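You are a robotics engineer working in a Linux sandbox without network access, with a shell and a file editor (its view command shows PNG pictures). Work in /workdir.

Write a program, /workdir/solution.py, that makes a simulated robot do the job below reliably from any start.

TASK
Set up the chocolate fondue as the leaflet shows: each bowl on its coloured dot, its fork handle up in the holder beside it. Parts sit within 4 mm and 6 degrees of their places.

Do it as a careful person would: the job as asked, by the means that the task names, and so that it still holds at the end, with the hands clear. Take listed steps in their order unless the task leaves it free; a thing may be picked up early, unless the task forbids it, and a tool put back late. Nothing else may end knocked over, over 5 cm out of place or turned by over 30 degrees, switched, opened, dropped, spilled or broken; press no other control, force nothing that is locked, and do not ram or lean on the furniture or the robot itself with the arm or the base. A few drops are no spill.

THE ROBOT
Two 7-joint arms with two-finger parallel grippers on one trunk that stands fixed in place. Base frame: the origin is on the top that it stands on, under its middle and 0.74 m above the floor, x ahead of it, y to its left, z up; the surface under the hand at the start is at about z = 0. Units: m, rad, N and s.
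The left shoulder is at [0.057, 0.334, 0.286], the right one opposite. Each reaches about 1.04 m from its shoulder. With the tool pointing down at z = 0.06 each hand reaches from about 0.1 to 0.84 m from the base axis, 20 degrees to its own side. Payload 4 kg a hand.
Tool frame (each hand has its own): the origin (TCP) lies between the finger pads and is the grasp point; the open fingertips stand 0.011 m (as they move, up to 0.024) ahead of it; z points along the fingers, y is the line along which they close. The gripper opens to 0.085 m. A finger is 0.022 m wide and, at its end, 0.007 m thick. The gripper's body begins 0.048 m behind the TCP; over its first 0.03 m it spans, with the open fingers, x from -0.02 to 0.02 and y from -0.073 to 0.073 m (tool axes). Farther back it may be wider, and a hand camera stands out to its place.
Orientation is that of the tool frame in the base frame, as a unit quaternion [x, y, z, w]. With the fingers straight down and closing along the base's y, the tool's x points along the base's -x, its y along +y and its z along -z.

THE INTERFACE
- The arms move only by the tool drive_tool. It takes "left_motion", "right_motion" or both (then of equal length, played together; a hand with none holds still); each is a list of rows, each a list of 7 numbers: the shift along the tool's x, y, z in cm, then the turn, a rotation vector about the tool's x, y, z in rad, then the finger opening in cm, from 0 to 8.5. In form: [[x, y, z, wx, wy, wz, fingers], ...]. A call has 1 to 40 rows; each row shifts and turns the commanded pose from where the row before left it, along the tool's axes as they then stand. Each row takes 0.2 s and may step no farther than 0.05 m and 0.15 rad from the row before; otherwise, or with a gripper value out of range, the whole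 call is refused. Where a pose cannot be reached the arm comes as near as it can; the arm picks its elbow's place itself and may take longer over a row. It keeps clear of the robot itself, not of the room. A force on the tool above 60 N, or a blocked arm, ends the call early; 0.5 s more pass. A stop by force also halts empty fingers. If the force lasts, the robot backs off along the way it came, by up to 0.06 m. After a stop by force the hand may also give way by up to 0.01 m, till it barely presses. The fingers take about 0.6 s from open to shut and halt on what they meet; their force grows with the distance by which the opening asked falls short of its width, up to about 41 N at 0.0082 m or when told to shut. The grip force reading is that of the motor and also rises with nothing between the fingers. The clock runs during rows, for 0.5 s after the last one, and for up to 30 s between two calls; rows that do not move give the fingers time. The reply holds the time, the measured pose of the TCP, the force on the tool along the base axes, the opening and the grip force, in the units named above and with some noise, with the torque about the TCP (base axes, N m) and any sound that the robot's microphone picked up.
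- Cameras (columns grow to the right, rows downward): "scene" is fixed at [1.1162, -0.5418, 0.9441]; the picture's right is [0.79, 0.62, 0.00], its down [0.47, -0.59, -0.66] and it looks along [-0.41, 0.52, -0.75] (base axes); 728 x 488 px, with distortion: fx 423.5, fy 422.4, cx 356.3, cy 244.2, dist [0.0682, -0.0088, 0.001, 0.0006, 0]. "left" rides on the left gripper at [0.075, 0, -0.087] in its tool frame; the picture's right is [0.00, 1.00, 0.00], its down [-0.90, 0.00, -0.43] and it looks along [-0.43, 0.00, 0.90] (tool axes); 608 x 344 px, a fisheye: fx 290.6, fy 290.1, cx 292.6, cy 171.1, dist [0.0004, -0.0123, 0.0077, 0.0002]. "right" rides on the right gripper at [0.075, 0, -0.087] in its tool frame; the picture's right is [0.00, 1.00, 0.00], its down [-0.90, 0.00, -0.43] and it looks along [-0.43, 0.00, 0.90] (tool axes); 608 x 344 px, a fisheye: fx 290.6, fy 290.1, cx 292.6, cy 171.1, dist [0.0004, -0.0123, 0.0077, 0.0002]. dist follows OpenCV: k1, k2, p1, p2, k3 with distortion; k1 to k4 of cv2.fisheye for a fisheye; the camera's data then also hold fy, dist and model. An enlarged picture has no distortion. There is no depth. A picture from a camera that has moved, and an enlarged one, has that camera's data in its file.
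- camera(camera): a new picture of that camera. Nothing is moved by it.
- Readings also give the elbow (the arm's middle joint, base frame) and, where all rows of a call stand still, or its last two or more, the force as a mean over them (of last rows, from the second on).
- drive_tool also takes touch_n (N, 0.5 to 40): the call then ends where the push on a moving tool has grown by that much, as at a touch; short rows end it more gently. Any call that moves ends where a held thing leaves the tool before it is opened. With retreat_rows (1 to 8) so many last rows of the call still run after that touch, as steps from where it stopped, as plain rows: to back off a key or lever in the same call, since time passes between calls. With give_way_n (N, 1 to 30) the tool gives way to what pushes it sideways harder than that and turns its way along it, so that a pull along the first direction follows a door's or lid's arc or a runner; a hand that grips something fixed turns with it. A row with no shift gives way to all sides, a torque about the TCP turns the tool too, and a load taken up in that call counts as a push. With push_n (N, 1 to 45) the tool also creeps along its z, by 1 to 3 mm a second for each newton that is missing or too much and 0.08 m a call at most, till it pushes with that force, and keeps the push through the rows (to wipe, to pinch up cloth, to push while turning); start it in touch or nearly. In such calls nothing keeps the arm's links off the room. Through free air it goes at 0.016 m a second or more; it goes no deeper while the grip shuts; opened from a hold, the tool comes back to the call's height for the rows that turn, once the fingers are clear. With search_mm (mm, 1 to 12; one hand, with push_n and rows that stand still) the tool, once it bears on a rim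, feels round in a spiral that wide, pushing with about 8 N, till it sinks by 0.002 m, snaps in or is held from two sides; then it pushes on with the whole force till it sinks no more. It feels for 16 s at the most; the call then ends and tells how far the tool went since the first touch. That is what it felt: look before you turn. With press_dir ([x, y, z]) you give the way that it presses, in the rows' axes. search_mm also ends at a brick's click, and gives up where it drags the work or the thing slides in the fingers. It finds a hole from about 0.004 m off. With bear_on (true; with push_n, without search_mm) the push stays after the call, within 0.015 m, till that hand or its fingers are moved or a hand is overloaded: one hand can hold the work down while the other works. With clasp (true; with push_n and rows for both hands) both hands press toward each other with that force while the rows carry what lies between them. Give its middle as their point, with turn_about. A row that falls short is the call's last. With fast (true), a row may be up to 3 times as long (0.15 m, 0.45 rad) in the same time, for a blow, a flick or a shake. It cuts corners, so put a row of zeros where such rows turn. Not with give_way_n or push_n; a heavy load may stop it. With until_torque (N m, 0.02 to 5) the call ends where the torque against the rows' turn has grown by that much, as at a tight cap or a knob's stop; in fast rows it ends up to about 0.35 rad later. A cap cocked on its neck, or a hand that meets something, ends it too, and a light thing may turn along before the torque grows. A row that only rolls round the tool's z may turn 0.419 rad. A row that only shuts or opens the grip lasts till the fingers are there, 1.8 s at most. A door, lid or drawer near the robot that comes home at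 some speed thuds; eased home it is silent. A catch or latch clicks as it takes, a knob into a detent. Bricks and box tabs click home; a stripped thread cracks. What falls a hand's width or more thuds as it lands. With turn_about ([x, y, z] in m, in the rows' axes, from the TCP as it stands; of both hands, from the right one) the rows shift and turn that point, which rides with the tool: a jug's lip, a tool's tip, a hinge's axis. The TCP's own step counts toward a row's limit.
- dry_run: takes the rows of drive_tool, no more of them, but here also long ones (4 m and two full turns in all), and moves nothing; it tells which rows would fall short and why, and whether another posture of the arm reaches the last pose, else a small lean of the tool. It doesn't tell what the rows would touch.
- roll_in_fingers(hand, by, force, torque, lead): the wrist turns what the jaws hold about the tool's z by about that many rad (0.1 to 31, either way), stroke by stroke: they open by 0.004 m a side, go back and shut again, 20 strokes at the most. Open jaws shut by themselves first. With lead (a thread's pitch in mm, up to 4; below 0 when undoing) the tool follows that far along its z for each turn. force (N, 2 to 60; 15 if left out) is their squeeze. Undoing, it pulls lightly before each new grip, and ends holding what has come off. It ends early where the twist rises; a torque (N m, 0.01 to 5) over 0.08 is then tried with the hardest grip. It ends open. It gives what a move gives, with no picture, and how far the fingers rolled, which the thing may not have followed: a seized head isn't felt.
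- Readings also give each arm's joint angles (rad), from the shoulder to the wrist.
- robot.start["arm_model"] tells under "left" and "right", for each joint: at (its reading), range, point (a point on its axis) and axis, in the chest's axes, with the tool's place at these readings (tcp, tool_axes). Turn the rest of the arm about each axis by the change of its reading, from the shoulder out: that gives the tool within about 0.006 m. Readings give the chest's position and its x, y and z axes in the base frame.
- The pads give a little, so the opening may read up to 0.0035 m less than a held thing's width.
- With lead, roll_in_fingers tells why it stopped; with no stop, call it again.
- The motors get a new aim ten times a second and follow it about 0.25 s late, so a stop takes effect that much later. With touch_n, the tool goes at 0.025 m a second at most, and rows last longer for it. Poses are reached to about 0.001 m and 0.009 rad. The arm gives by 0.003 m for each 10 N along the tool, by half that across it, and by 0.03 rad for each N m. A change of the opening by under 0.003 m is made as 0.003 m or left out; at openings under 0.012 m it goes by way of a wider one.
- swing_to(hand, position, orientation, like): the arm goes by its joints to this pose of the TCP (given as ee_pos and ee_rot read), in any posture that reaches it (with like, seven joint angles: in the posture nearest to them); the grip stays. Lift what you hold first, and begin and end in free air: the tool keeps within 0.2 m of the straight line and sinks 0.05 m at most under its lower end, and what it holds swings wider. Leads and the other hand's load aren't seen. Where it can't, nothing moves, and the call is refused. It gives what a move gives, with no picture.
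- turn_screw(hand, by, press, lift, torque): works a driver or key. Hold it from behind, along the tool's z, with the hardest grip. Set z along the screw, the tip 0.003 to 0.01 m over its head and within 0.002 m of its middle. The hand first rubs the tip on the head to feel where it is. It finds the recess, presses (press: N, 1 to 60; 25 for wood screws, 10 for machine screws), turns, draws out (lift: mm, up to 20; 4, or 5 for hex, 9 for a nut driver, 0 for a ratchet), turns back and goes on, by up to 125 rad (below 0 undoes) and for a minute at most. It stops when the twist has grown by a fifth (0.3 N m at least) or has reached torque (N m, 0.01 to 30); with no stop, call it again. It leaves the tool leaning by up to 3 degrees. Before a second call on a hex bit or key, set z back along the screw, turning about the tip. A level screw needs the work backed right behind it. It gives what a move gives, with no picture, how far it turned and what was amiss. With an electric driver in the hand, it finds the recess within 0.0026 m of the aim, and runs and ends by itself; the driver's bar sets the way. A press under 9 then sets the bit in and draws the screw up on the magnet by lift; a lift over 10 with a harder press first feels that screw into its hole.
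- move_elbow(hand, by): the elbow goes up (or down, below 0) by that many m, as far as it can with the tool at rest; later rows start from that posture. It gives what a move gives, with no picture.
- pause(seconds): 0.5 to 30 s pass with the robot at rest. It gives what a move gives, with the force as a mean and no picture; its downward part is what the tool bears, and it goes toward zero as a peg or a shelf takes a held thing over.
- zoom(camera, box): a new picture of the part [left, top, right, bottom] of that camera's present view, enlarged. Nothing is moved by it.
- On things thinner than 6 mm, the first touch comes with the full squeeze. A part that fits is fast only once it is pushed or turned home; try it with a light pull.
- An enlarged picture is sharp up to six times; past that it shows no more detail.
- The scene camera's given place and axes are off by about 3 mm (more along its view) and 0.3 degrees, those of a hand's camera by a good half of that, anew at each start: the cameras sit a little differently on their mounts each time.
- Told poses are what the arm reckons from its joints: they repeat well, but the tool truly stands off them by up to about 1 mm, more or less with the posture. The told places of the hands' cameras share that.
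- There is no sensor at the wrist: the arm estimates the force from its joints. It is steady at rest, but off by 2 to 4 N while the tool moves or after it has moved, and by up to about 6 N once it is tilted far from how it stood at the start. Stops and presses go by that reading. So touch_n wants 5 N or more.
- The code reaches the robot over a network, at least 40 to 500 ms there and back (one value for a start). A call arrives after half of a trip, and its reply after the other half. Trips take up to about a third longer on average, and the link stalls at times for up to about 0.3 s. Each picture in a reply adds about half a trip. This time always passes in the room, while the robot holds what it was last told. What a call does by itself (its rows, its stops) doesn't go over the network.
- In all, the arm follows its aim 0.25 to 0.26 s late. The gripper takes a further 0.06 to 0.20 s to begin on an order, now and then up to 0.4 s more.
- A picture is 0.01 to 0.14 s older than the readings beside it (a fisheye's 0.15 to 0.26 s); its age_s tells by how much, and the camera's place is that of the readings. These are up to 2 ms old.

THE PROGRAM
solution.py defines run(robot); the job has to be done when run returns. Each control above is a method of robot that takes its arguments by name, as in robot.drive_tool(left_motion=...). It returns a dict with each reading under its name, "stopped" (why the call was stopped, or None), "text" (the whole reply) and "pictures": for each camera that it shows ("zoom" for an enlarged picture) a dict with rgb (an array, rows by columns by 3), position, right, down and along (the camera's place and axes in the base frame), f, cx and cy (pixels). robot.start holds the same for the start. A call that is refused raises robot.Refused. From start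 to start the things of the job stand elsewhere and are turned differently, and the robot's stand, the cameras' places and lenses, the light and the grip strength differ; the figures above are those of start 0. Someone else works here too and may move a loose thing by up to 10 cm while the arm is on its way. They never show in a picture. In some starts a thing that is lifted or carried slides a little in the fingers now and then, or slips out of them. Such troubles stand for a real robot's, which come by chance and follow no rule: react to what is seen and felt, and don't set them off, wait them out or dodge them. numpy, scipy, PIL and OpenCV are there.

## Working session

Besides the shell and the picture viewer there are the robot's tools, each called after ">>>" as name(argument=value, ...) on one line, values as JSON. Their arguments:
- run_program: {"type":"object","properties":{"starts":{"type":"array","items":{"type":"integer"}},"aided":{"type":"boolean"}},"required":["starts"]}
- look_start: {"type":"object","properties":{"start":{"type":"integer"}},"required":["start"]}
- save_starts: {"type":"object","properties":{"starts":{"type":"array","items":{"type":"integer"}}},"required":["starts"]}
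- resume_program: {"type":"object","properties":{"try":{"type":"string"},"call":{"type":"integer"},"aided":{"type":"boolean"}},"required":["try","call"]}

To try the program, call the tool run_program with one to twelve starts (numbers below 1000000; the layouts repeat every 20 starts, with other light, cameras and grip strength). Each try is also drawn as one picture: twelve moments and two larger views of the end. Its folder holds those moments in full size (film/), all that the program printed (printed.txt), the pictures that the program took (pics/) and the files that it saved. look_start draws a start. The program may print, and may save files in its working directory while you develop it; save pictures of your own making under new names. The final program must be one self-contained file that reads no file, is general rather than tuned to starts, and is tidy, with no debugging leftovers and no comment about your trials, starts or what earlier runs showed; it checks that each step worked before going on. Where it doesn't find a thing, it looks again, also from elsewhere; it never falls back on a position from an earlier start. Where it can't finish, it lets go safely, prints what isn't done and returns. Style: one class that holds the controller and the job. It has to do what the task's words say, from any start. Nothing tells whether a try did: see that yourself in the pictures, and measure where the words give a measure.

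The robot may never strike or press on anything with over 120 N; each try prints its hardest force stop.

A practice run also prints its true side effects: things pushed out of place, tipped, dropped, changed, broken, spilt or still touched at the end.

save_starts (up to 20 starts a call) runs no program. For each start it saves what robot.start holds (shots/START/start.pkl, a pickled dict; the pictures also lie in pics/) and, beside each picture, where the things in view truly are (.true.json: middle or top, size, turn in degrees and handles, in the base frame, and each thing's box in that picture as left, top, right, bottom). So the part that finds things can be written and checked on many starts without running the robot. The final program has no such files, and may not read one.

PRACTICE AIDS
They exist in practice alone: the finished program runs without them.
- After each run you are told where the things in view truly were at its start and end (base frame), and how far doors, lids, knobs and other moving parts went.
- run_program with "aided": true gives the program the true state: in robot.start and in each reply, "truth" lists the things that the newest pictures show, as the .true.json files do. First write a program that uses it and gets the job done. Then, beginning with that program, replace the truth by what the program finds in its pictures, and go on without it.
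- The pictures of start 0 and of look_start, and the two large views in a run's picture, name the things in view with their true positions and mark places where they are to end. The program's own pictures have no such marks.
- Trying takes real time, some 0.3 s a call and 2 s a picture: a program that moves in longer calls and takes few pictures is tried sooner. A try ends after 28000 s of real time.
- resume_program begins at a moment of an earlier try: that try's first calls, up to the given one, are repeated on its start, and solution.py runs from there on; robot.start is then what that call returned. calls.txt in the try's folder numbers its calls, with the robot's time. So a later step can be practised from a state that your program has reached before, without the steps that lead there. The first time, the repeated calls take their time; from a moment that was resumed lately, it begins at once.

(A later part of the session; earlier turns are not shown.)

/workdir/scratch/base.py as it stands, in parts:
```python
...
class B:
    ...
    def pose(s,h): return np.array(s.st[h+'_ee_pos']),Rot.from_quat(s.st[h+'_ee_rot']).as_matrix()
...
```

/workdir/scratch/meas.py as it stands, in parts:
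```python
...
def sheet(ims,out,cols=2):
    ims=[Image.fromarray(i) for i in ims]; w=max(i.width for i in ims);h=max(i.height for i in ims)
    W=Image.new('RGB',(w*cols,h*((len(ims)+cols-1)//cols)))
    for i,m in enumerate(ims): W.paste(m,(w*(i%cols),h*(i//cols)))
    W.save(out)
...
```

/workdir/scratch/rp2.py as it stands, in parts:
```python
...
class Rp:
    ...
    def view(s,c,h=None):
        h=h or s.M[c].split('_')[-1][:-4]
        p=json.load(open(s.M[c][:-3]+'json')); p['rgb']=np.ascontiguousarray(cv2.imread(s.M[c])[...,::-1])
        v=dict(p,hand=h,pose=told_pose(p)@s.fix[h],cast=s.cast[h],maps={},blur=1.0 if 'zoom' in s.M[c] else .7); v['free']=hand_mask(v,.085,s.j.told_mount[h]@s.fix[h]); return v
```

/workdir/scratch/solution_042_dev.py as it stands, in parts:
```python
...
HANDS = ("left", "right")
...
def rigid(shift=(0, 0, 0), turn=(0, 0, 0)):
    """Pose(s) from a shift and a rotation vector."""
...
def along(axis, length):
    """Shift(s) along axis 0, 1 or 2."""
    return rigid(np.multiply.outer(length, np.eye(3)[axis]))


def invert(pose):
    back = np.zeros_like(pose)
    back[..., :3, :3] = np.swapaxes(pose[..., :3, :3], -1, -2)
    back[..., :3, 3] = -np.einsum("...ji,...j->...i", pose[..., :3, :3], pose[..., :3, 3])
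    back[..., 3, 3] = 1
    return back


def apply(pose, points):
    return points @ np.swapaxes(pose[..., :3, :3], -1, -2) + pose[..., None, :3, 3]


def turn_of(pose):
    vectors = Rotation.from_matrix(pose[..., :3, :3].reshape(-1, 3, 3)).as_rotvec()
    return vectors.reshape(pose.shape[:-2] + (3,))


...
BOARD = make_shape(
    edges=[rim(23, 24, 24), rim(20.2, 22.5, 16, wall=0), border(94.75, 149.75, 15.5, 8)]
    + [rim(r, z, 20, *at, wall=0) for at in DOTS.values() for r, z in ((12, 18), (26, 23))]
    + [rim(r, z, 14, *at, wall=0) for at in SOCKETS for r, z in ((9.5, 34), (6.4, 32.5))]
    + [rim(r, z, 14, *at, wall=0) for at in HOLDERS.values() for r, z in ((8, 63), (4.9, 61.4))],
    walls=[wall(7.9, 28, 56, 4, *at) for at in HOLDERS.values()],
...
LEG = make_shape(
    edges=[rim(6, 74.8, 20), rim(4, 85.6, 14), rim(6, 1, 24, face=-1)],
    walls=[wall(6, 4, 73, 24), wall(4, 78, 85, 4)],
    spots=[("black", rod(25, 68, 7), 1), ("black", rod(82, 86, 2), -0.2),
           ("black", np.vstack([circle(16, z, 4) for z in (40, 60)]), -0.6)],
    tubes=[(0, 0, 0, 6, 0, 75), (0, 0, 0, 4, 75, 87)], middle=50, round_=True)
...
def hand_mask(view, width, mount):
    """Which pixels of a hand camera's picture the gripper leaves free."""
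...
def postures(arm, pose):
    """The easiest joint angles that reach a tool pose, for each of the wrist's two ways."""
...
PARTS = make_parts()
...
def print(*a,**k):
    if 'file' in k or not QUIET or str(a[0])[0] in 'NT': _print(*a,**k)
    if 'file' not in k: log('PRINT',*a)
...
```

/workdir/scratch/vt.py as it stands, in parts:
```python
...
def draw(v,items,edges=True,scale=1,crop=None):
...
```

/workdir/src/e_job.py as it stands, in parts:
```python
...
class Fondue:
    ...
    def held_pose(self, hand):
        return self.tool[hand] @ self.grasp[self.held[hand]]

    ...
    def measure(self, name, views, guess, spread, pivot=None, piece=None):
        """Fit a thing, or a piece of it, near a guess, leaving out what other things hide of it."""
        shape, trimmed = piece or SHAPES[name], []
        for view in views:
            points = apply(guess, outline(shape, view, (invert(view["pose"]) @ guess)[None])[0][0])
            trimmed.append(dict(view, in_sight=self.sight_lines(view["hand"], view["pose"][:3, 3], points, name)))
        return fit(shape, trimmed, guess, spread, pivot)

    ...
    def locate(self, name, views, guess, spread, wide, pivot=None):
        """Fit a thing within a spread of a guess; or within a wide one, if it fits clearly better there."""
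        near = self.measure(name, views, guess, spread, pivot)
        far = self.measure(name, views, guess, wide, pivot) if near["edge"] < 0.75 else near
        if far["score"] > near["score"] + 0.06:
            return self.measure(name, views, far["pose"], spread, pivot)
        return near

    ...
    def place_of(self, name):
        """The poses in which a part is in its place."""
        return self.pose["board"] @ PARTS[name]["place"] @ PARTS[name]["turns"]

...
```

```bash
cd /workdir; cat scratch/kin.py; echo ------; cat scratch/kin4.py; echo -----; cat scratch/sub.py; echo ----; cat build.py; echo ----; tail -5 scratch/k1.txt | cut -c1-250; tail -5 scratch/k4.txt | cut -c1-250
```

```text
"""kinematic dry harness: python3 kin.py START [v]"""
import sys,json,pickle,time
exec(''.join(open(f'/workdir/src/{n}.py').read() for n in ['a_shapes','b_vision','c_body','d_parts','e_job']))
def layout(n):
    T=json.load(open(f'/workdir/shots/{n}/pics/000_scene.true.json'))['things']; P={}; k=0
    for t in T:
        nm=t['name']; c=np.array(t['centre']); yaw=np.radians(t['yaw']-90); z=t['foot_top_z'][0]
        if 'board' in nm: P['board']=rigid([*c[:2],0],[0,0,yaw])
        elif 'leg' in nm: k+=1; P[f'leg {k}']=rigid([*c[:2],z]); ly=yaw
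        elif 'tealight' in nm: P['tealight']=rigid([*c[:2],z])
        elif 'ring' in nm: P['ring']=rigid([*c[:2],z],[0,0,yaw])@along(0,0.0073)
        elif 'fondue pot' in nm: P['pot']=rigid([*c[:2],z])
        elif 'bowl' in nm: P[nm.split()[0]+' bowl']=rigid([*c[:2],z])
        elif 'fondue fork' in nm: P[nm.split()[0]+' fork']=rigid(c,[0,0,yaw])@about(1,np.pi/2)@along(2,-0.0855); fy=yaw
    P['pot tray']=rigid([*np.mean([P[f'leg {i}'][:2,3] for i in (1,2,3)],0),0],[0,0,ly])@rigid([-.0775,-.059,0])
    P['fork tray']=rigid([*np.mean([P[f][:2,3] for f in FORKS],0),0],[0,0,fy])@rigid([.088,.066,0])
    lf=[t for t in T if 'set leaflet' in t['name']]; rnd=np.random.default_rng(n+100*int(os.environ.get("SEED",0)))
    if lf and not os.environ.get("SEED"): F=rigid([*lf[0]['centre'][:2],0],[0,0,np.radians(lf[0]['yaw']-90)])
    else:
        b=P['board']; F=b@about(2,np.pi*(b[:3,0]@b[:3,3]<0))@rigid([rnd.uniform(-.28,-.235),rnd.uniform(-.1,.1) if n<20 else rnd.uniform(-.03,.03),0],[0,0,rnd.uniform(-.17,.17)])
    P['leaflet']=F@along(0,.0965)@LEAFLET_REST
    return P
import os; TIPS=int(os.environ.get("TIPS",0))
class R:
    class Refused(Exception): pass
class Kin(Fondue):
    def __init__(s,n,verbose=False):
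        r=R(); r.start=pickle.load(open(f'/workdir/shots/{n}/start.pkl','rb')); super().__init__(r); s.true=layout(n); s.rows=0; s.v=verbose; s.notes=[]; s.carried={}
        for h in HANDS: s.tool[h]=forward(s.arm[h],s.angles[h][None])[0][0]
    def log(s,*a):
        if s.v: print(*a)
    def drive(s,hand,path,**o):
        name=s.held[hand]; stop=None; t0=s.tool[hand]
        if name and o.get('touch_n'):
            E=path[-1]@s.grasp[name]; B=PARTS[name]['balls']; floor=s.place_of(name)[0][2,3] if length(E[:2,3]-s.place_of(name)[0][:2,3])<.01 else E[2,3]-(apply(E,B[:,:3])[:,2]-B[:,3]).min()
            low=(path@s.grasp[name])[:,2,3]<floor
            if low.any(): i=np.argmax(low); path=path[:i+1].copy(); path[-1,2,3]+=floor-(path[-1]@s.grasp[name])[2,3]; stop='touch'
        tr=follow(s.arm[hand],s.angles[hand],path,0.0); s.rows+=len(path)+3
        if tr is None: s.notes.append(f'CANNOT FOLLOW {hand} {name} {np.round(path[-1][:3,3],3)} {np.round(s.angles[hand],2)}'); tr=[s.angles[hand]]
        s.angles[hand]=tr[-1]; s.tool[hand]=path[-1]
        s.width[hand]=s.opening[hand] if not name else PARTS[name]['width']
        if s.gripping and s.opening[hand]==PARTS[s.gripping]['squeeze']: s.width[hand]=PARTS[s.gripping]['width']
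        st=apart(np.concatenate([t0[None],path[:-1]]),path)
        if st[0].max()>.05 or st[1].max()>.15: s.notes.append(f'STEP {st[0].max():.3f} {st[1].max():.3f}')
        if name and len(path)==1 and path[0][2,3]<t0[2,3]-.001: s.tool[hand]=t0
        if name: s.true[name]=s.held_pose(hand); s.carried[name]=max(s.carried.get(name,0),(path@s.grasp[name])[:,2,3].max())
        if len(path)>8: s.log('   drive',hand,len(path),np.round(path[-1][:3,3],3),np.round(tr[-1],1))
        return stop
    def swing_through(s,hand,steps):
        arm=s.arm[hand]; name=s.held[hand]; tr=trace(arm,s.angles[hand],[steps]); P=forward(arm,tr)[0]
        if slack(arm,steps).min()<0.05: s.notes.append('SWING LIMIT')
        s.rows+=5*(len(steps)*.85+abs(np.diff(tr,axis=0)).max(1).sum()/.36); s.angles[hand]=steps[-1]; s.tool[hand]=P[-1]; s.swings+=1
        if name: s.true[name]=s.held_pose(hand); s.carried[name]=max(s.carried.get(name,0),(P@s.grasp[name])[:,2,3].max())
        s.log('   swing',hand,len(steps),np.round(P[::7,:3,3],2).tolist(),np.round(tr[-1],1))
    gripping=None; swings=0
    def take(s,name):
        s.gripping=name; s.log('PICK',name)
        try: return super().take(name)
        finally: s.gripping=None
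    def raise_elbow(s,hand):
        if abs(s.angles[hand][2])<=.5: return
        arm=s.arm[hand]; q=s.angles[hand].copy()
        for _ in range(150):
            tool,pts,ax=(p[0] for p in forward(arm,q[None])); J=np.c_[np.cross(ax,tool[:3,3]-pts),.3*ax]; n=np.linalg.svd(J.T)[2][-1]
            dz=sum(n[j]*np.cross(ax[j],pts[3]-pts[j])[2] for j in range(3))
            if abs(dz)<.01: break
            t=follow(arm,q+.02*np.sign(dz)*n,s.tool[hand][None])
            if t is None: break
            q=t[-1]
        s.angles[hand]=q; s.rows+=10; s.log('   elbow',hand,np.round(q,1))
    def picture(s,hand,point=None,radius=None): return dict(hand=hand,pose=s.tool[hand]@s.mount[hand])
    def measure(s,name,views,guess,spread,pivot=None,piece=None): return dict(pose=s.true[name],edge=.9,paint=.9,shown=.9,score=1.3,sides=2)
    def spot(s,name,views,point,astray=True):
        if abs(middle_of(SHAPES[name],s.true[name])-point)[:2].max()>.22: return False
        if name=='board': s.move_board(s.true[name])
        s.pose[name]=s.true[name]; s.missed.discard(name); return 1.3
    def route(s,hand,goal,room=ROOM,most_strain=1.0):
        r=super().route(hand,goal,room,most_strain)
        if r is not None and room==ROOM and most_strain>1: s.notes.append(f'strained {hand} {s.held[hand]} {s.gripping}')
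        if r is not None and room<ROOM: s.notes.append(f'tight {hand} {s.held[hand]} {s.gripping}')
        return r
    def take_way(s,hand,goals):
        r=super().take_way(hand,goals)
        if r is None: s.notes.append(f'noway {hand} {s.held[hand]} {len(goals)}')
        return r
    def tip(s,name):
        a=s.random.uniform(0,6.3); P=s.place_of(name)[0]; s.true[name]=P@about(2,a)@along(0,-.002)@about(1,.122) if len(s.easings[name])<TIPS else P
    def stand_fork(s,hand,name,goal):
        super().stand_fork(hand,name,goal); s.tip(name); s.hands+='%d'%round(np.degrees(np.arctan2(*goal[1::-1,2])))
    def right_fork(s,name):
        s.log('RIGHT',name); h=super().right_fork(name); s.tip(name); s.hands+=h[0].upper(); return h
    def clearance(s,hand,poses,width=None,without=None): return super().clearance(hand,poses,width,without)
    def plan_pick(s,hand,name,room,most):
        r=super().plan_pick(hand,name,room,most)
        if r and (not most or most>4): s.notes.append(f'costly {hand} {name} {r[1]}')
        return r
    def set_down(s,hand):
        s.hands+='_'; s.log('SETDOWN'); return super().set_down(hand)
    def put(s,hand,name):
        s.log('PUT',hand,name); s.hands=getattr(s,'hands','')+hand[0]; return super().put(hand,name)
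def rate(shape,views,poses,slack=0): return np.zeros(len(poses)),np.zeros(len(poses)),0
def fit_mount(views,boards): return boards[0],np.eye(4)
def one(n,v=False):
    import io,contextlib
    t=time.time(); k=Kin(n,v); out=io.StringIO()
    with contextlib.redirect_stdout(sys.stdout if v else out): k.work()
    return f"{n} board {np.round(k.true['board'][:2,3],2)} {k.hands} sw {k.swings} sim {k.rows*.2:.0f}s cpu {time.time()-t:.0f}s top {[int(z*1000) for z in k.carried.values()]} {[l for l in out.getvalue().strip().splitlines() if "t stand in" not in l][-4:]} {k.notes[:8]}"
if __name__=='__main__':
    if len(sys.argv)>1: print(one(int(sys.argv[1]),len(sys.argv)>2))
    else:
        from multiprocessing import Pool
        for r in Pool().imap(one,[23,28]+[n for n in range(20) if n not in (3,8)]): print(r,flush=True)
------
"""every fork is left caught in its holder's mouth once"""
from kin import *
class K(Kin):
    failed=()
    def tip(s,name):
        P=s.place_of(name)[0]; s.true[name]=P
        if name not in s.failed:
            s.failed+=(name,); l=s.random.uniform(.2,.62); s.true[name]=P@along(2,.045)@about(2,s.random.uniform(0,6.3))@about(1,l)@along(2,-.013); s.hands+='(%.1f)'%l
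def one(n):
    import io,contextlib
    k=K(n); k.random=np.random.default_rng(n); out=io.StringIO()
    for p in list(PARTS)[:10]: k.true[p]=k.true['board']@PARTS[p]['place']
    ready=k.get_ready
    def g():
        ready()
        for p in list(PARTS)[:10]: k.pose[p]=k.true[p]; k.done.add(p)
    k.get_ready=g
    with contextlib.redirect_stdout(out): k.work()
    return f"{n} {k.hands} {[l for l in out.getvalue().strip().splitlines() if 't stand in' not in l][-3:]} {[x for x in k.notes if 'strained' not in x and 'costly' not in x][:5]}"
if __name__=='__main__':
    from multiprocessing import Pool
    for r in Pool().imap(one,[int(a) for a in sys.argv[1:]] or [23,28]+[n for n in range(20) if n not in (3,8)]): print(r,flush=True)
-----
def sub(f,*prs):
    f='/workdir/src/'+f+'.py' if '/' not in f else f
    s=open(f).read()
    for a,b in zip(prs[::2],prs[1::2]):
        assert s.count(a)==1,(s.count(a),a)
        s=s.replace(a,b)
    open(f,'w').write(s)
def between(f,a,b,new):
    f='/workdir/src/'+f+'.py'; s=open(f).read(); i=s.index(a); j=s.index(b,i+1) if b else len(s); open(f,'w').write(s[:i]+new+s[j:])
----
import sys
src=''.join(open(f'/workdir/src/{n}.py').read() for n in ['a_shapes','b_vision','c_body','d_parts','e_job'])
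if len(sys.argv)>1: src+='\n\n'+open('/workdir/scratch/dev.py').read()+'\n'+'\n'.join(sys.argv[2:])+'\n'
open('/workdir/solution.py','w').write(src)
----
15 board [ 0.58 -0.01] rrrrrrlllll-90Rl-83Rl-53Ll-83L sw 7 sim 872s cpu 115s top [60, 122, 122, 92, 133, 130, 160, 159, 90, 60, 334, 99, 193, 193] ['The fondue is set up.'] []
16 board [ 0.48 -0.01] rrrrrrlllll-97Rl-89Rl-104Ll-119L sw 2 sim 812s cpu 483s top [60, 92, 122, 92, 133, 130, 160, 160, 90, 60, 294, 334, 193, 100] ['The fondue is set up.'] []
17 board [0.51 0.04] rrrrrrlllll-99Rl-99Rl-99Ll-121L sw 5 sim 833s cpu 378s top [60, 62, 92, 92, 133, 130, 160, 160, 90, 60, 334, 234, 223, 104] ['The fondue is set up.'] []
18 board [ 0.58 -0.01] rrrrrrlllll-83Rl-83Rl-60Ll-105L sw 3 sim 828s cpu 351s top [60, 92, 122, 92, 132, 130, 160, 159, 90, 60, 334, 333, 193, 102] ['The fondue is set up.'] []
19 board [ 0.58 -0.01] rrrrrrlllll-90Rl-98Rl-46Ll-83L sw 7 sim 845s cpu 348s top [60, 122, 122, 62, 132, 130, 60, 60, 159, 160, 334, 91, 233, 90] ['The fondue is set up.'] ['tight left None None']
15 l(0.5)-90r75l(0.3)-90r-22l(0.4)-83l-60l(0.5)-112l67 ['The fondue is set up.'] []
16 l(0.4)-97r158l(0.2)-89r128l(0.5)-89l23l(0.6)-104l-104 ['The fondue is set up.'] []
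17 l(0.6)-99l-99l(0.4)-99l134l(0.3)-91l104l(0.4)-113l-121 ['The fondue is set up.'] []
18 l(0.4)-83r97l(0.3)-83r-22l(0.6)-83l37l(0.5)-105l-105 ['The fondue is set up.'] []
19 l(0.4)-90r104l(0.3)-83r180l(0.3)-38l44l(0.5)-83l-83 ['The fondue is set up.'] []
```

```bash
cd /workdir; cat scratch/t19.py; echo -----; cat scratch/rp2.py; echo ----; cat scratch/t20.py | head -60
```

```text
from rp2 import *
r=Rp('043_start615',615,rigid([.58,-.01,0])); j=r.j; name='leg 3'
for h in HANDS: j.mount[h]=j.told_mount[h]@r.fix[h]
for n in list(PARTS)[:3]: j.pose[n]=j.place_of(n)[0]; j.done.add(n)
B0=j.pose['board']; j.width['right']=.0115; j.held['right']=name; ims=[]
def own(c):
    v=r.view(c,'right'); v['free']=hand_mask(v,.0115,j.mount['right']); j.tool['right']=v['pose']@invert(j.mount['right'])
    j.angles['right']=postures(j.arm['right'],j.tool['right'])[0]; return v
own(113); print(np.round(j.tool['right'],3))
G=PARTS[name]['grips'][:4]; g=G[np.argmin(abs(G[:,2,0]-j.tool['right'][2,0]))]; j.grasp[name]=invert(g)
def rep(t,f):
    d=invert(j.tool['right'])@f['pose']@g; P=invert(j.place_of(name)[0])@f['pose']
    print(t,'e%.2f s%.2f'%(f['edge'],f['shown']),'in tool',np.round(d[:3,3]*1000,1),np.round(np.degrees(turn_of(d)),1),'foot vs socket',np.round(P[:3,3]*1000,1),'lean',np.round(np.degrees(P[:2,2]),1))
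for o,outs in ((113,(116,118)),(154,(157,159)),(161,(164,166))):
    for mode in ('own','out','both','lined'):
        j.pose['board']=B0; V=[own(o)]; V=V if mode=='own' else [r.view(c,'left') for c in outs]+(V if mode!='out' else [])
        j.tool['left']=r.view(outs[1],'left')['pose']@invert(j.mount['left']); j.angles['left']=np.array([-.59,.41,.28,1.4,-.11,1.35,-2.27])
        spread=np.array([0.002, 0.0007, 0.002, .012, 0.03, .012] if mode=='own' else [0.003, 0.002, 0.002, 0.03, 0.04, 0.015])
        f=j.measure('board',V,B0,np.array([0.002, 0.002, 0.001, 0.002, 0.002, 0.008])); j.pose['board']=f['pose']
        if mode=='lined':
            for v in V:
                f=j.measure('board',[v],j.pose['board'],[0.001, 0.001, 0, 0.012, 0.012, 0],v['pose']); c=j.place_of(name)[0,None,:3,3]
                print('   ',round(f['edge'],2),np.round(1000*(apply(f['pose']@invert(j.pose['board']),c)-c),1)); v['pose']=j.pose['board']@invert(f['pose'])@v['pose']
        wide=np.maximum(2*spread,[0.01,0,0.012,0,0.15,0]); f=j.locate(name,V,j.held_pose('right'),spread,wide,j.tool['right']@along(2,.015)); rep(f'{o} {mode}',f)
        if mode=='lined': ims+=[draw(v,[(LEG,f['pose'])],True,1.5,(v['rgb'].shape[1]//2-105,40,v['rgb'].shape[1]//2+105,v['rgb'].shape[0])) for v in V[1:]]
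sheet(ims,'a.png',6)
-----
"""replay of clean runs from their pictures, both hands"""
from vt import *
import json
class Rp:
    def __init__(s,run,layout,board):
        s.d=d=f'/workdir/runs/{run}/'
        calls=[int(l.split()[0]) for l in open(d+'calls.txt') if l.split()[3] in('zoom','camera')]
        files=sorted([f for f in glob.glob(d+'pics/*.png') if '/000_' not in f],key=lambda f:int(f.split('/')[-1].split('_')[0])); s.M=dict(zip(calls,files))
        class R: start=pickle.load(open(f'/workdir/shots/{layout}/start.pkl','rb'))
        s.j=j=Fondue(R); s.cast={h:colour_cast(cv2.imread(d+f'pics/000_{h}.png')[...,::-1]) for h in HANDS}; s.fix={h:np.eye(4) for h in HANDS}; j.pose['board']=board
        z=[c for c in calls if 'zoom' in s.M[c]]
        for h,calib in (('left',z[:3]),('right',z[3:6])):
            V=[s.view(c,h) for c in calib]; F=[j.measure('board',[v],board,[.005,.005,.004,.005,.005,.02]) for v in V]
            j.pose['board'],s.fix[h]=fit_mount(V,[f['pose'] for f in F]); s.board=j.pose['board']
    def view(s,c,h=None):
        h=h or s.M[c].split('_')[-1][:-4]
        p=json.load(open(s.M[c][:-3]+'json')); p['rgb']=np.ascontiguousarray(cv2.imread(s.M[c])[...,::-1])
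        v=dict(p,hand=h,pose=told_pose(p)@s.fix[h],cast=s.cast[h],maps={},blur=1.0 if 'zoom' in s.M[c] else .7); v['free']=hand_mask(v,.085,s.j.told_mount[h]@s.fix[h]); return v
----
from rp2 import *
r=Rp('043_start615',615,rigid([.58,-.01,0])); j=r.j; B0=j.pose['board']
for h in HANDS: print(h,np.round(r.fix[h][:3,3]*1000,2),np.round(np.degrees(turn_of(r.fix[h])),2))
print(np.round(B0[:3,3]*1000,1),np.round(np.degrees(turn_of(B0)),2)); z=[c for c in r.M if 'zoom' in r.M[c]]
j.solids=lambda *a:[]
c0=j.place_of('leg 3')[0,None,:3,3]
for c,h in [(c,'left') for c in z[:3]]+[(c,'right') for c in z[3:6]]+[(c,'right') for c in (44,53,55,65,74,76,92,101,103,113)]+[(c,'left') for c in (116,118,125,127,134,143,146,148)]+[(154,'right'),(157,'left'),(161,'right')]:
    v=r.view(c,h); f=j.measure('board',[v],B0,[.004,.004,.003,.005,.005,.01]); print(c,h,'e%.2f s%.2f'%(f['edge'],f['shown']),np.round(1000*(apply(f['pose']@invert(B0),c0)-c0)[0],1),np.round(np.degrees(turn_of(f['pose']@invert(B0))),2))
Run 026 (19,6,18 aided): 3/3 fine, forks truly 1.6-3.4 mm (my measure ~0.5 mm higher). Tries may run in parallel (3 in 15 min).
Run 027 unaided: 100,122,144,165 OK; 23 and 28 (layouts 3, 8: whole table turned -45 deg, pot tray close to the robot) FAILED ("no room to grip" tealight/ring, leg 2 missed socket).
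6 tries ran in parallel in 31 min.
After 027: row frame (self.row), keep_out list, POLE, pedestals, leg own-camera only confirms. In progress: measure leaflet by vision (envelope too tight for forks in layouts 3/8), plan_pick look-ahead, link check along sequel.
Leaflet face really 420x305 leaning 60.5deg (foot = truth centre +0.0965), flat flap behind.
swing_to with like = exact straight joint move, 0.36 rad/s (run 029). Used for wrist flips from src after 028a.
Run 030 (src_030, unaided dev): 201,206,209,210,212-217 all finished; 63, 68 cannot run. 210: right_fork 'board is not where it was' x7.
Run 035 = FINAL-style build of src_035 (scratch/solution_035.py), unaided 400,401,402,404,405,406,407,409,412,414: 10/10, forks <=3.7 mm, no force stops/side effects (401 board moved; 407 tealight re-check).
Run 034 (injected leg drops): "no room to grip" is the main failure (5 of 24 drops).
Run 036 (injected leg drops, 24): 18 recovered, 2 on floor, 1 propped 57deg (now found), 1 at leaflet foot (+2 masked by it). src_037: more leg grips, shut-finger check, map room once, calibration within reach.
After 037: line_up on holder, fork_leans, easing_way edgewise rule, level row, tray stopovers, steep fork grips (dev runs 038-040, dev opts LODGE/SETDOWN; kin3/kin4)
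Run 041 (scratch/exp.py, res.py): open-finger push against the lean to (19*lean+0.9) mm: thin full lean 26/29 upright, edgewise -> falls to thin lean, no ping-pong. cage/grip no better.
```

```bash
cd /workdir/scratch; sed -i 's/return dict(hand=hand,pose=s.tool\[hand\]@s.mount\[hand\])/return dict(hand=hand,pose=s.tool[hand]@s.mount[hand],rgb=np.full((8,8,3),128,np.uint8))/' kin.py; grep -c "np.full((8,8,3)" kin.py; time python3 t19.py 2>&1 | tail -40 | cut -c1-200; python3 t20.py 2>&1 | tail -40 | cut -c1-150
```

```text
1
[[-0.5    0.866 -0.001  0.607]
 [ 0.866  0.5    0.003  0.038]
 [ 0.003  0.001 -1.     0.135]
 [ 0.     0.     0.     1.   ]]
113 own e0.75 s0.66 in tool [-0.   0.2  1.4] [ 0.1  2.5 -0. ] foot vs socket [-1.9  3.  43. ] lean [ 1.3 -2.2]
113 out e0.71 s0.75 in tool [-0.8  3.3  0.6] [ 0.5  2.3 -0. ] foot vs socket [-2.4  3.7 43.3] lean [ 1.7 -1.9]
113 both e0.54 s0.75 in tool [-0.7  3.4  0.5] [ 0.6  2.3 -0. ] foot vs socket [-2.4  3.8 43.5] lean [ 1.7 -1.9]
    0.86 [[ 0.1 -0.2  0.1]]
    0.85 [[-0.   0.1 -0.1]]
    0.8 [[-3.3  0.3 -0.7]]
113 lined e0.68 s0.75 in tool [-2.7  2.6  2.1] [ 0.2  3.1 -0. ] foot vs socket [-2.2  2.8 41.8] lean [ 1.8 -2.7]
154 own e0.78 s0.66 in tool [-0.2  0.2  1.4] [ 0.  3. -0.] foot vs socket [ 0.6 -0.3 36.1] lean [ 0.1 -0.8]
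154 out e0.69 s0.84 in tool [-9.4 -0.8 -1.8] [ 0.   7.1 -0. ] foot vs socket [-2.7 -5.7 40.3] lean [ 2.3 -4.2]
154 both e0.56 s0.84 in tool [-4.5 -0.7 -4.4] [0.1 5.1 0. ] foot vs socket [-4.  -3.5 42.5] lean [ 1.3 -2.5]
    0.79 [[-0.   0.1 -0.1]]
    0.78 [[0.1 0.  0. ]]
    0.78 [[-4.3 -1.8 -0.3]]
154 lined e0.57 s0.84 in tool [-7.5 -0.7 -3.1] [ 0.1  6.5 -0. ] foot vs socket [-3.4 -4.7 41.4] lean [ 2.  -3.7]
161 own e0.80 s0.67 in tool [-0.2  0.2  1.4] [-0.   3.1  0. ] foot vs socket [ 1.5 -1.1 42.7] lean [-0.2 -0.6]
161 out e0.67 s0.76 in tool [1.1 0.4 1. ] [-0.3  2.8  0. ] foot vs socket [-3.1 -1.6 43.7] lean [-0.6 -0.4]
161 both e0.68 s0.76 in tool [0.  0.3 1.2] [-0.3  3.4  0. ] foot vs socket [-3.1 -1.8 43.5] lean [-0.3 -1. ]
    0.79 [[-0.1 -0.  -0. ]]
    0.8 [[ 0.1  0.1 -0. ]]
    0.78 [[-4.6 -1.9 -0.3]]
161 lined e0.52 s0.76 in tool [-0.   0.8  1.2] [ 0.1  3.6 -0. ] foot vs socket [-3.1 -1.8 43.6] lean [ 0.2 -0.9]
left [-1.02 -2.   -2.69] [-0.06 -0.08 -0.03]
right [ 1.03  1.02 -1.5 ] [-0.28  0.23  0.09]
[ 5.796e+02 -9.800e+00 -1.000e-01] [ 0.03 -0.    0.13]
15 left e0.93 s0.89 [ 0.6 -0.8 -0.1] [-0.19  0.03 -0.06]
17 left e0.91 s0.99 [ 0.7 -0.8 -0. ] [-0.06  0.01 -0.03]
19 left e0.91 s0.92 [ 0.5 -0.6 -0.2] [-0.12  0.    0.06]
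26 right e0.94 s0.89 [ 0.1 -0.1  0. ] [ 0.04 -0.03 -0.05]
28 right e0.93 s0.99 [-0.1  0.2 -0.3] [-0.05  0.    0.06]
30 right e0.92 s0.87 [-0.1 -0.  -0.1] [0.   0.05 0.03]
44 right e0.75 s0.67 [0.1 0.1 0.2] [-0.02  0.09  0.  ]
53 right e0.91 s0.72 [ 0.   0.2 -0. ] [-0.04  0.03 -0.02]
55 right e0.85 s0.68 [-0.1  0.1 -0.2] [-0.04  0.02  0.01]
65 right e0.51 s0.53 [-0.   0.5 -0.2] [-0.   -0.02 -0.01]
74 right e0.88 s0.77 [-0.   0.3  0.2] [ 0.02  0.   -0.02]
76 right e0.87 s0.65 [-0.2  0.1 -0.5] [-0.06  0.02  0.06]
92 right e0.60 s0.51 [0.1 0.3 0.3] [-0.05 -0.   -0.02]
101 right e0.84 s0.62 [-0.1  0.5 -0.2] [-0.05  0.01 -0.01]
103 right e0.80 s0.58 [-0.2  0.2 -0.4] [-0.06  0.    0.03]
113 right e0.62 s0.51 [ 0.3  0.1 -0.1] [ 0.01  0.   -0.01]
116 left e0.67 s0.99 [ 3.6 -0.4  0.4] [-0.04 -0.08  0.21]
118 left e0.66 s0.98 [ 3.5 -0.   0.3] [-0.06 -0.05  0.22]
125 left e0.70 s0.96 [4.9 0.8 0.9] [ 0.03 -0.16  0.15]
127 left e0.70 s0.97 [4.6 0.7 0.9] [ 0.03 -0.17  0.16]
134 left e0.68 s0.94 [4.9 0.6 1. ] [ 0.03 -0.16  0.18]
143 left e0.72 s0.98 [ 3.  -1.1  0.5] [-0.01 -0.12  0.19]
146 left e0.67 s0.95 [ 4.8  2.  -0.7] [ 0.16 -0.09  0.35]
148 left e0.67 s0.96 [ 4.5  1.7 -0.4] [ 0.13 -0.12  0.25]
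154 right e0.64 s0.48 [ 0.2  0.3 -0.1] [-0.02  0.01 -0.05]
157 left e0.67 s0.96 [ 4.6  1.9 -0.6] [ 0.14 -0.13  0.23]
161 right e0.64 s0.49 [0.  0.2 0.3] [-0.    0.   -0.06]
real	0m19.791s
user	0m19.681s
sys	0m0.389s
```

```bash
cd /workdir/runs/043_start615; cat printed.txt | cut -c1-200; sed -n 105,185p calls.txt | cut -c1-170
```

```text
leg 3: the leg 3 doesn't go into its place
red fork: the red fork doesn't stand in its place
red fork: the red fork doesn't stand in its place
red fork: the red fork doesn't stand in its place
red fork: the red fork doesn't stand in its place
green fork: the green fork doesn't stand in its place
green fork: the green fork doesn't stand in its place
yellow fork: it found no way there; nothing moved
yellow fork: the yellow fork doesn't stand in its place
The fondue is set up.
105 249.1 s zoom
106 250.7 s drive_tool
107 252.1 s drive_tool
108 254.2 s drive_tool
109 255.8 s drive_tool
110 256.8 s drive_tool
111 258.8 s drive_tool
112 263.1 s drive_tool
113 263.2 s zoom
114 265.1 s drive_tool
115 268.5 s drive_tool
116 268.6 s zoom
117 270.0 s drive_tool
118 270.1 s zoom
119 273.7 s drive_tool
120 274.9 s drive_tool
121 276.7 s swing_to
122 278.6 s swing_to
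123 280.5 s swing_to
124 281.3 s drive_tool
125 281.4 s zoom
126 282.8 s drive_tool
127 282.9 s zoom
128 286.3 s drive_tool
129 287.7 s drive_tool
130 289.1 s drive_tool
131 291.3 s drive_tool
132 292.7 s drive_tool
133 294.4 s drive_tool
134 294.5 s zoom
135 297.6 s drive_tool
136 300.0 s swing_to
137 302.4 s swing_to
138 304.8 s swing_to
139 307.2 s swing_to
140 309.6 s swing_to
141 313.1 s swing_to
142 315.3 s drive_tool
143 315.5 s zoom
144 319.1 s drive_tool
145 324.5 s drive_tool
146 324.6 s zoom
147 326.0 s drive_tool
148 326.1 s zoom
149 329.5 s drive_tool
150 330.9 s drive_tool
151 332.3 s drive_tool
152 334.4 s drive_tool
153 335.8 s drive_tool
154 335.9 s zoom
155 338.1 s drive_tool
156 339.5 s drive_tool
157 339.6 s zoom
158 341.0 s drive_tool
159 341.1 s zoom
160 343.6 s drive_tool
161 343.7 s zoom
162 345.9 s drive_tool
163 347.2 s drive_tool
164 347.3 s zoom
165 348.7 s drive_tool
166 348.9 s zoom
167 351.2 s drive_tool
168 352.3 s drive_tool
169 354.6 s swing_to
170 356.9 s swing_to
171 359.2 s swing_to
172 361.5 s swing_to
173 363.8 s swing_to
174 364.6 s drive_tool
175 397.4 s drive_tool
176 402.9 s drive_tool
177 403.9 s drive_tool
178 405.7 s drive_tool
179 409.7 s drive_tool
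180 412.4 s drive_tool
181 412.5 s camera
182 415.3 s drive_tool
183 415.4 s camera
184 442.6 s drive_tool
185 442.7 s zoom
```

```bash
cd /workdir/scratch; cat > t21.py <<'EOF'
from rp2 import *
r=Rp('043_start615',615,rigid([.58,-.01,0])); j=r.j; name='leg 3'
for h in HANDS: j.mount[h]=j.told_mount[h]@r.fix[h]
for n in list(PARTS)[:3]: j.pose[n]=j.place_of(n)[0]; j.done.add(n)
B0=j.pose['board']; j.width['right']=.0115; j.held['right']=name; ims=[]
def own(c):
    v=r.view(c,'right'); v['free']=hand_mask(v,.0115,j.mount['right']); j.tool['right']=v['pose']@invert(j.mount['right'])
    j.angles['right']=postures(j.arm['right'],j.tool['right'])[0]; return v
own(113)
G=PARTS[name]['grips'][:4]; g=G[np.argmin(abs(G[:,2,0]-j.tool['right'][2,0]))]; j.grasp[name]=invert(g)
def rep(t,f):
    d=invert(j.tool['right'])@f['pose']@g; P=invert(j.place_of(name)[0])@f['pose']
    print(t,'e%.2f s%.2f'%(f['edge'],f['shown']),'in tool',np.round(d[:3,3]*1000,1),np.round(np.degrees(turn_of(d)),1),'foot vs socket',np.round(P[:3,3]*1000,1),'lean',np.round(np.degrees(P[:2,2]),1))
for o,outs in ((113,(116,118)),(154,(157,159)),(161,(164,166))):
    for sp in (None,[0.001, 0.001, 0, 0.012, 0.012, 0],[0.003,0.003,0.003,0.012,0.012,0.005]):
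        j.pose['board']=B0; O=[own(o)]; V=[r.view(c,'left') for c in outs] if sp else []
        j.tool['left']=r.view(outs[1],'left')['pose']@invert(j.mount['left']); j.angles['left']=np.array([-.59,.41,.28,1.4,-.11,1.35,-2.27])
        spread=np.array([0.002, 0.0007, 0.002, .012, 0.03, .012] if not sp else [0.003, 0.002, 0.002, 0.03, 0.04, 0.015])
        f=j.measure('board',O,B0,np.array([0.002, 0.002, 0.001, 0.002, 0.002, 0.008])); j.pose['board']=f['pose']
        for v in V:
            f=j.measure('board',[v],j.pose['board'],sp,v['pose']); c=j.place_of(name)[0,None,:3,3]
            d=invert(v['pose'])@j.pose['board']@invert(f['pose'])@v['pose']
            print('   ',round(f['edge'],2),np.round(1000*(apply(f['pose']@invert(j.pose['board']),c)-c),1),np.round(d[:3,3]*1000,1),np.round(np.degrees(turn_of(d)),2)); v['pose']=j.pose['board']@invert(f['pose'])@v['pose']
        wide=np.maximum(2*spread,[0.01,0,0.012,0,0.15,0]); f=j.locate(name,O+V,j.held_pose('right'),spread,wide,j.tool['right']@along(2,.015)); rep(f'{o} {sp}',f)
    ims+=[draw(v,[(LEG,f['pose']),(BOARD,j.pose['board'])],True,1.0) for v in O+V[:1]]
sheet(ims[:4],'a.png',2)
EOF
python3 t21.py 2>&1 | tail -40 | cut -c1-200
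```

```text
113 None e0.75 s0.66 in tool [-0.   0.2  1.4] [ 0.1  2.5 -0. ] foot vs socket [-1.9  3.  43. ] lean [ 1.3 -2.2]
    0.88 [[ 3.3 -0.5  0.8]] [ 0.4  0.1 -0. ] [-0.21  0.51 -0.  ]
    0.85 [[ 3.2 -0.2  0.6]] [ 0.4 -0.1 -0. ] [-0.2   0.49  0.  ]
113 [0.001, 0.001, 0, 0.012, 0.012, 0] e0.67 s0.75 in tool [-1.2  0.2  2.8] [ 0.1  3.2 -0. ] foot vs socket [-1.8  2.8 41.6] lean [ 1.7 -2.8]
    0.88 [[ 3.3 -0.5  0.6]] [ 1.4  0.5 -0.1] [-0.13  0.31  0.1 ]
    0.86 [[ 3.2 -0.1  0.5]] [1.4 0.1 0. ] [-0.14  0.3   0.12]
113 [0.003, 0.003, 0.003, 0.012, 0.012, 0.005] e0.72 s0.76 in tool [-0.8  0.3  2.4] [ 0.2  3.1 -0. ] foot vs socket [-2.   3.  42.1] lean [ 1.8 -2.8]
154 None e0.78 s0.66 in tool [-0.2  0.2  1.4] [ 0.  3. -0.] foot vs socket [ 0.6 -0.3 36.1] lean [ 0.1 -0.8]
    0.79 [[4.1 2.2 0.2]] [ 0.7  0.1 -0. ] [-0.01  0.75  0.  ]
    0.8 [[4.2 2.1 0.3]] [ 0.7  0.2 -0. ] [-0.05  0.76 -0.  ]
154 [0.001, 0.001, 0, 0.012, 0.012, 0] e0.57 s0.76 in tool [-3.7 -5.3 -4.5] [-0.3  5.1 -0. ] foot vs socket [-3.6 -3.3 42.2] lean [ 1.  -2.8]
    0.83 [[ 4.4  1.7 -0.4]] [ 2.3  0.5 -0.8] [ 0.05  0.45 -0.01]
    0.83 [[ 4.5  1.6 -0.2]] [ 2.2  0.6 -0.8] [0.03 0.48 0.02]
154 [0.003, 0.003, 0.003, 0.012, 0.012, 0.005] e0.59 s0.73 in tool [-1.6 -5.2 -5.7] [-0.1  4.3 -0. ] foot vs socket [-4.3 -2.5 43.3] lean [ 0.8 -2. ]
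161 None e0.80 s0.67 in tool [-0.2  0.2  1.4] [-0.   3.1  0. ] foot vs socket [ 1.5 -1.1 42.7] lean [-0.2 -0.6]
    0.78 [[4.3 2.3 0.2]] [ 0.6  0.2 -0. ] [-0.03  0.79 -0.  ]
    0.8 [[4.4 2.4 0.2]] [ 0.6  0.2 -0. ] [-0.01  0.81  0.  ]
161 [0.001, 0.001, 0, 0.012, 0.012, 0] e0.53 s0.76 in tool [ 0.3 -3.4  1.1] [ 0.2  3.7 -0. ] foot vs socket [-2.5 -2.1 42.9] lean [ 0.3 -0.9]
    0.83 [[ 4.7  1.5 -0.6]] [ 2.3  0.5 -1.2] [0.03 0.46 0.03]
    0.84 [[ 4.8  1.8 -0.5]] [ 2.5  0.5 -1. ] [0.04 0.47 0.01]
161 [0.003, 0.003, 0.003, 0.012, 0.012, 0.005] e0.53 s0.78 in tool [ 1.2 -3.9  1. ] [-0.   2.8  0. ] foot vs socket [-2.6 -2.3 42.9] lean [-0.3 -0.4]
```

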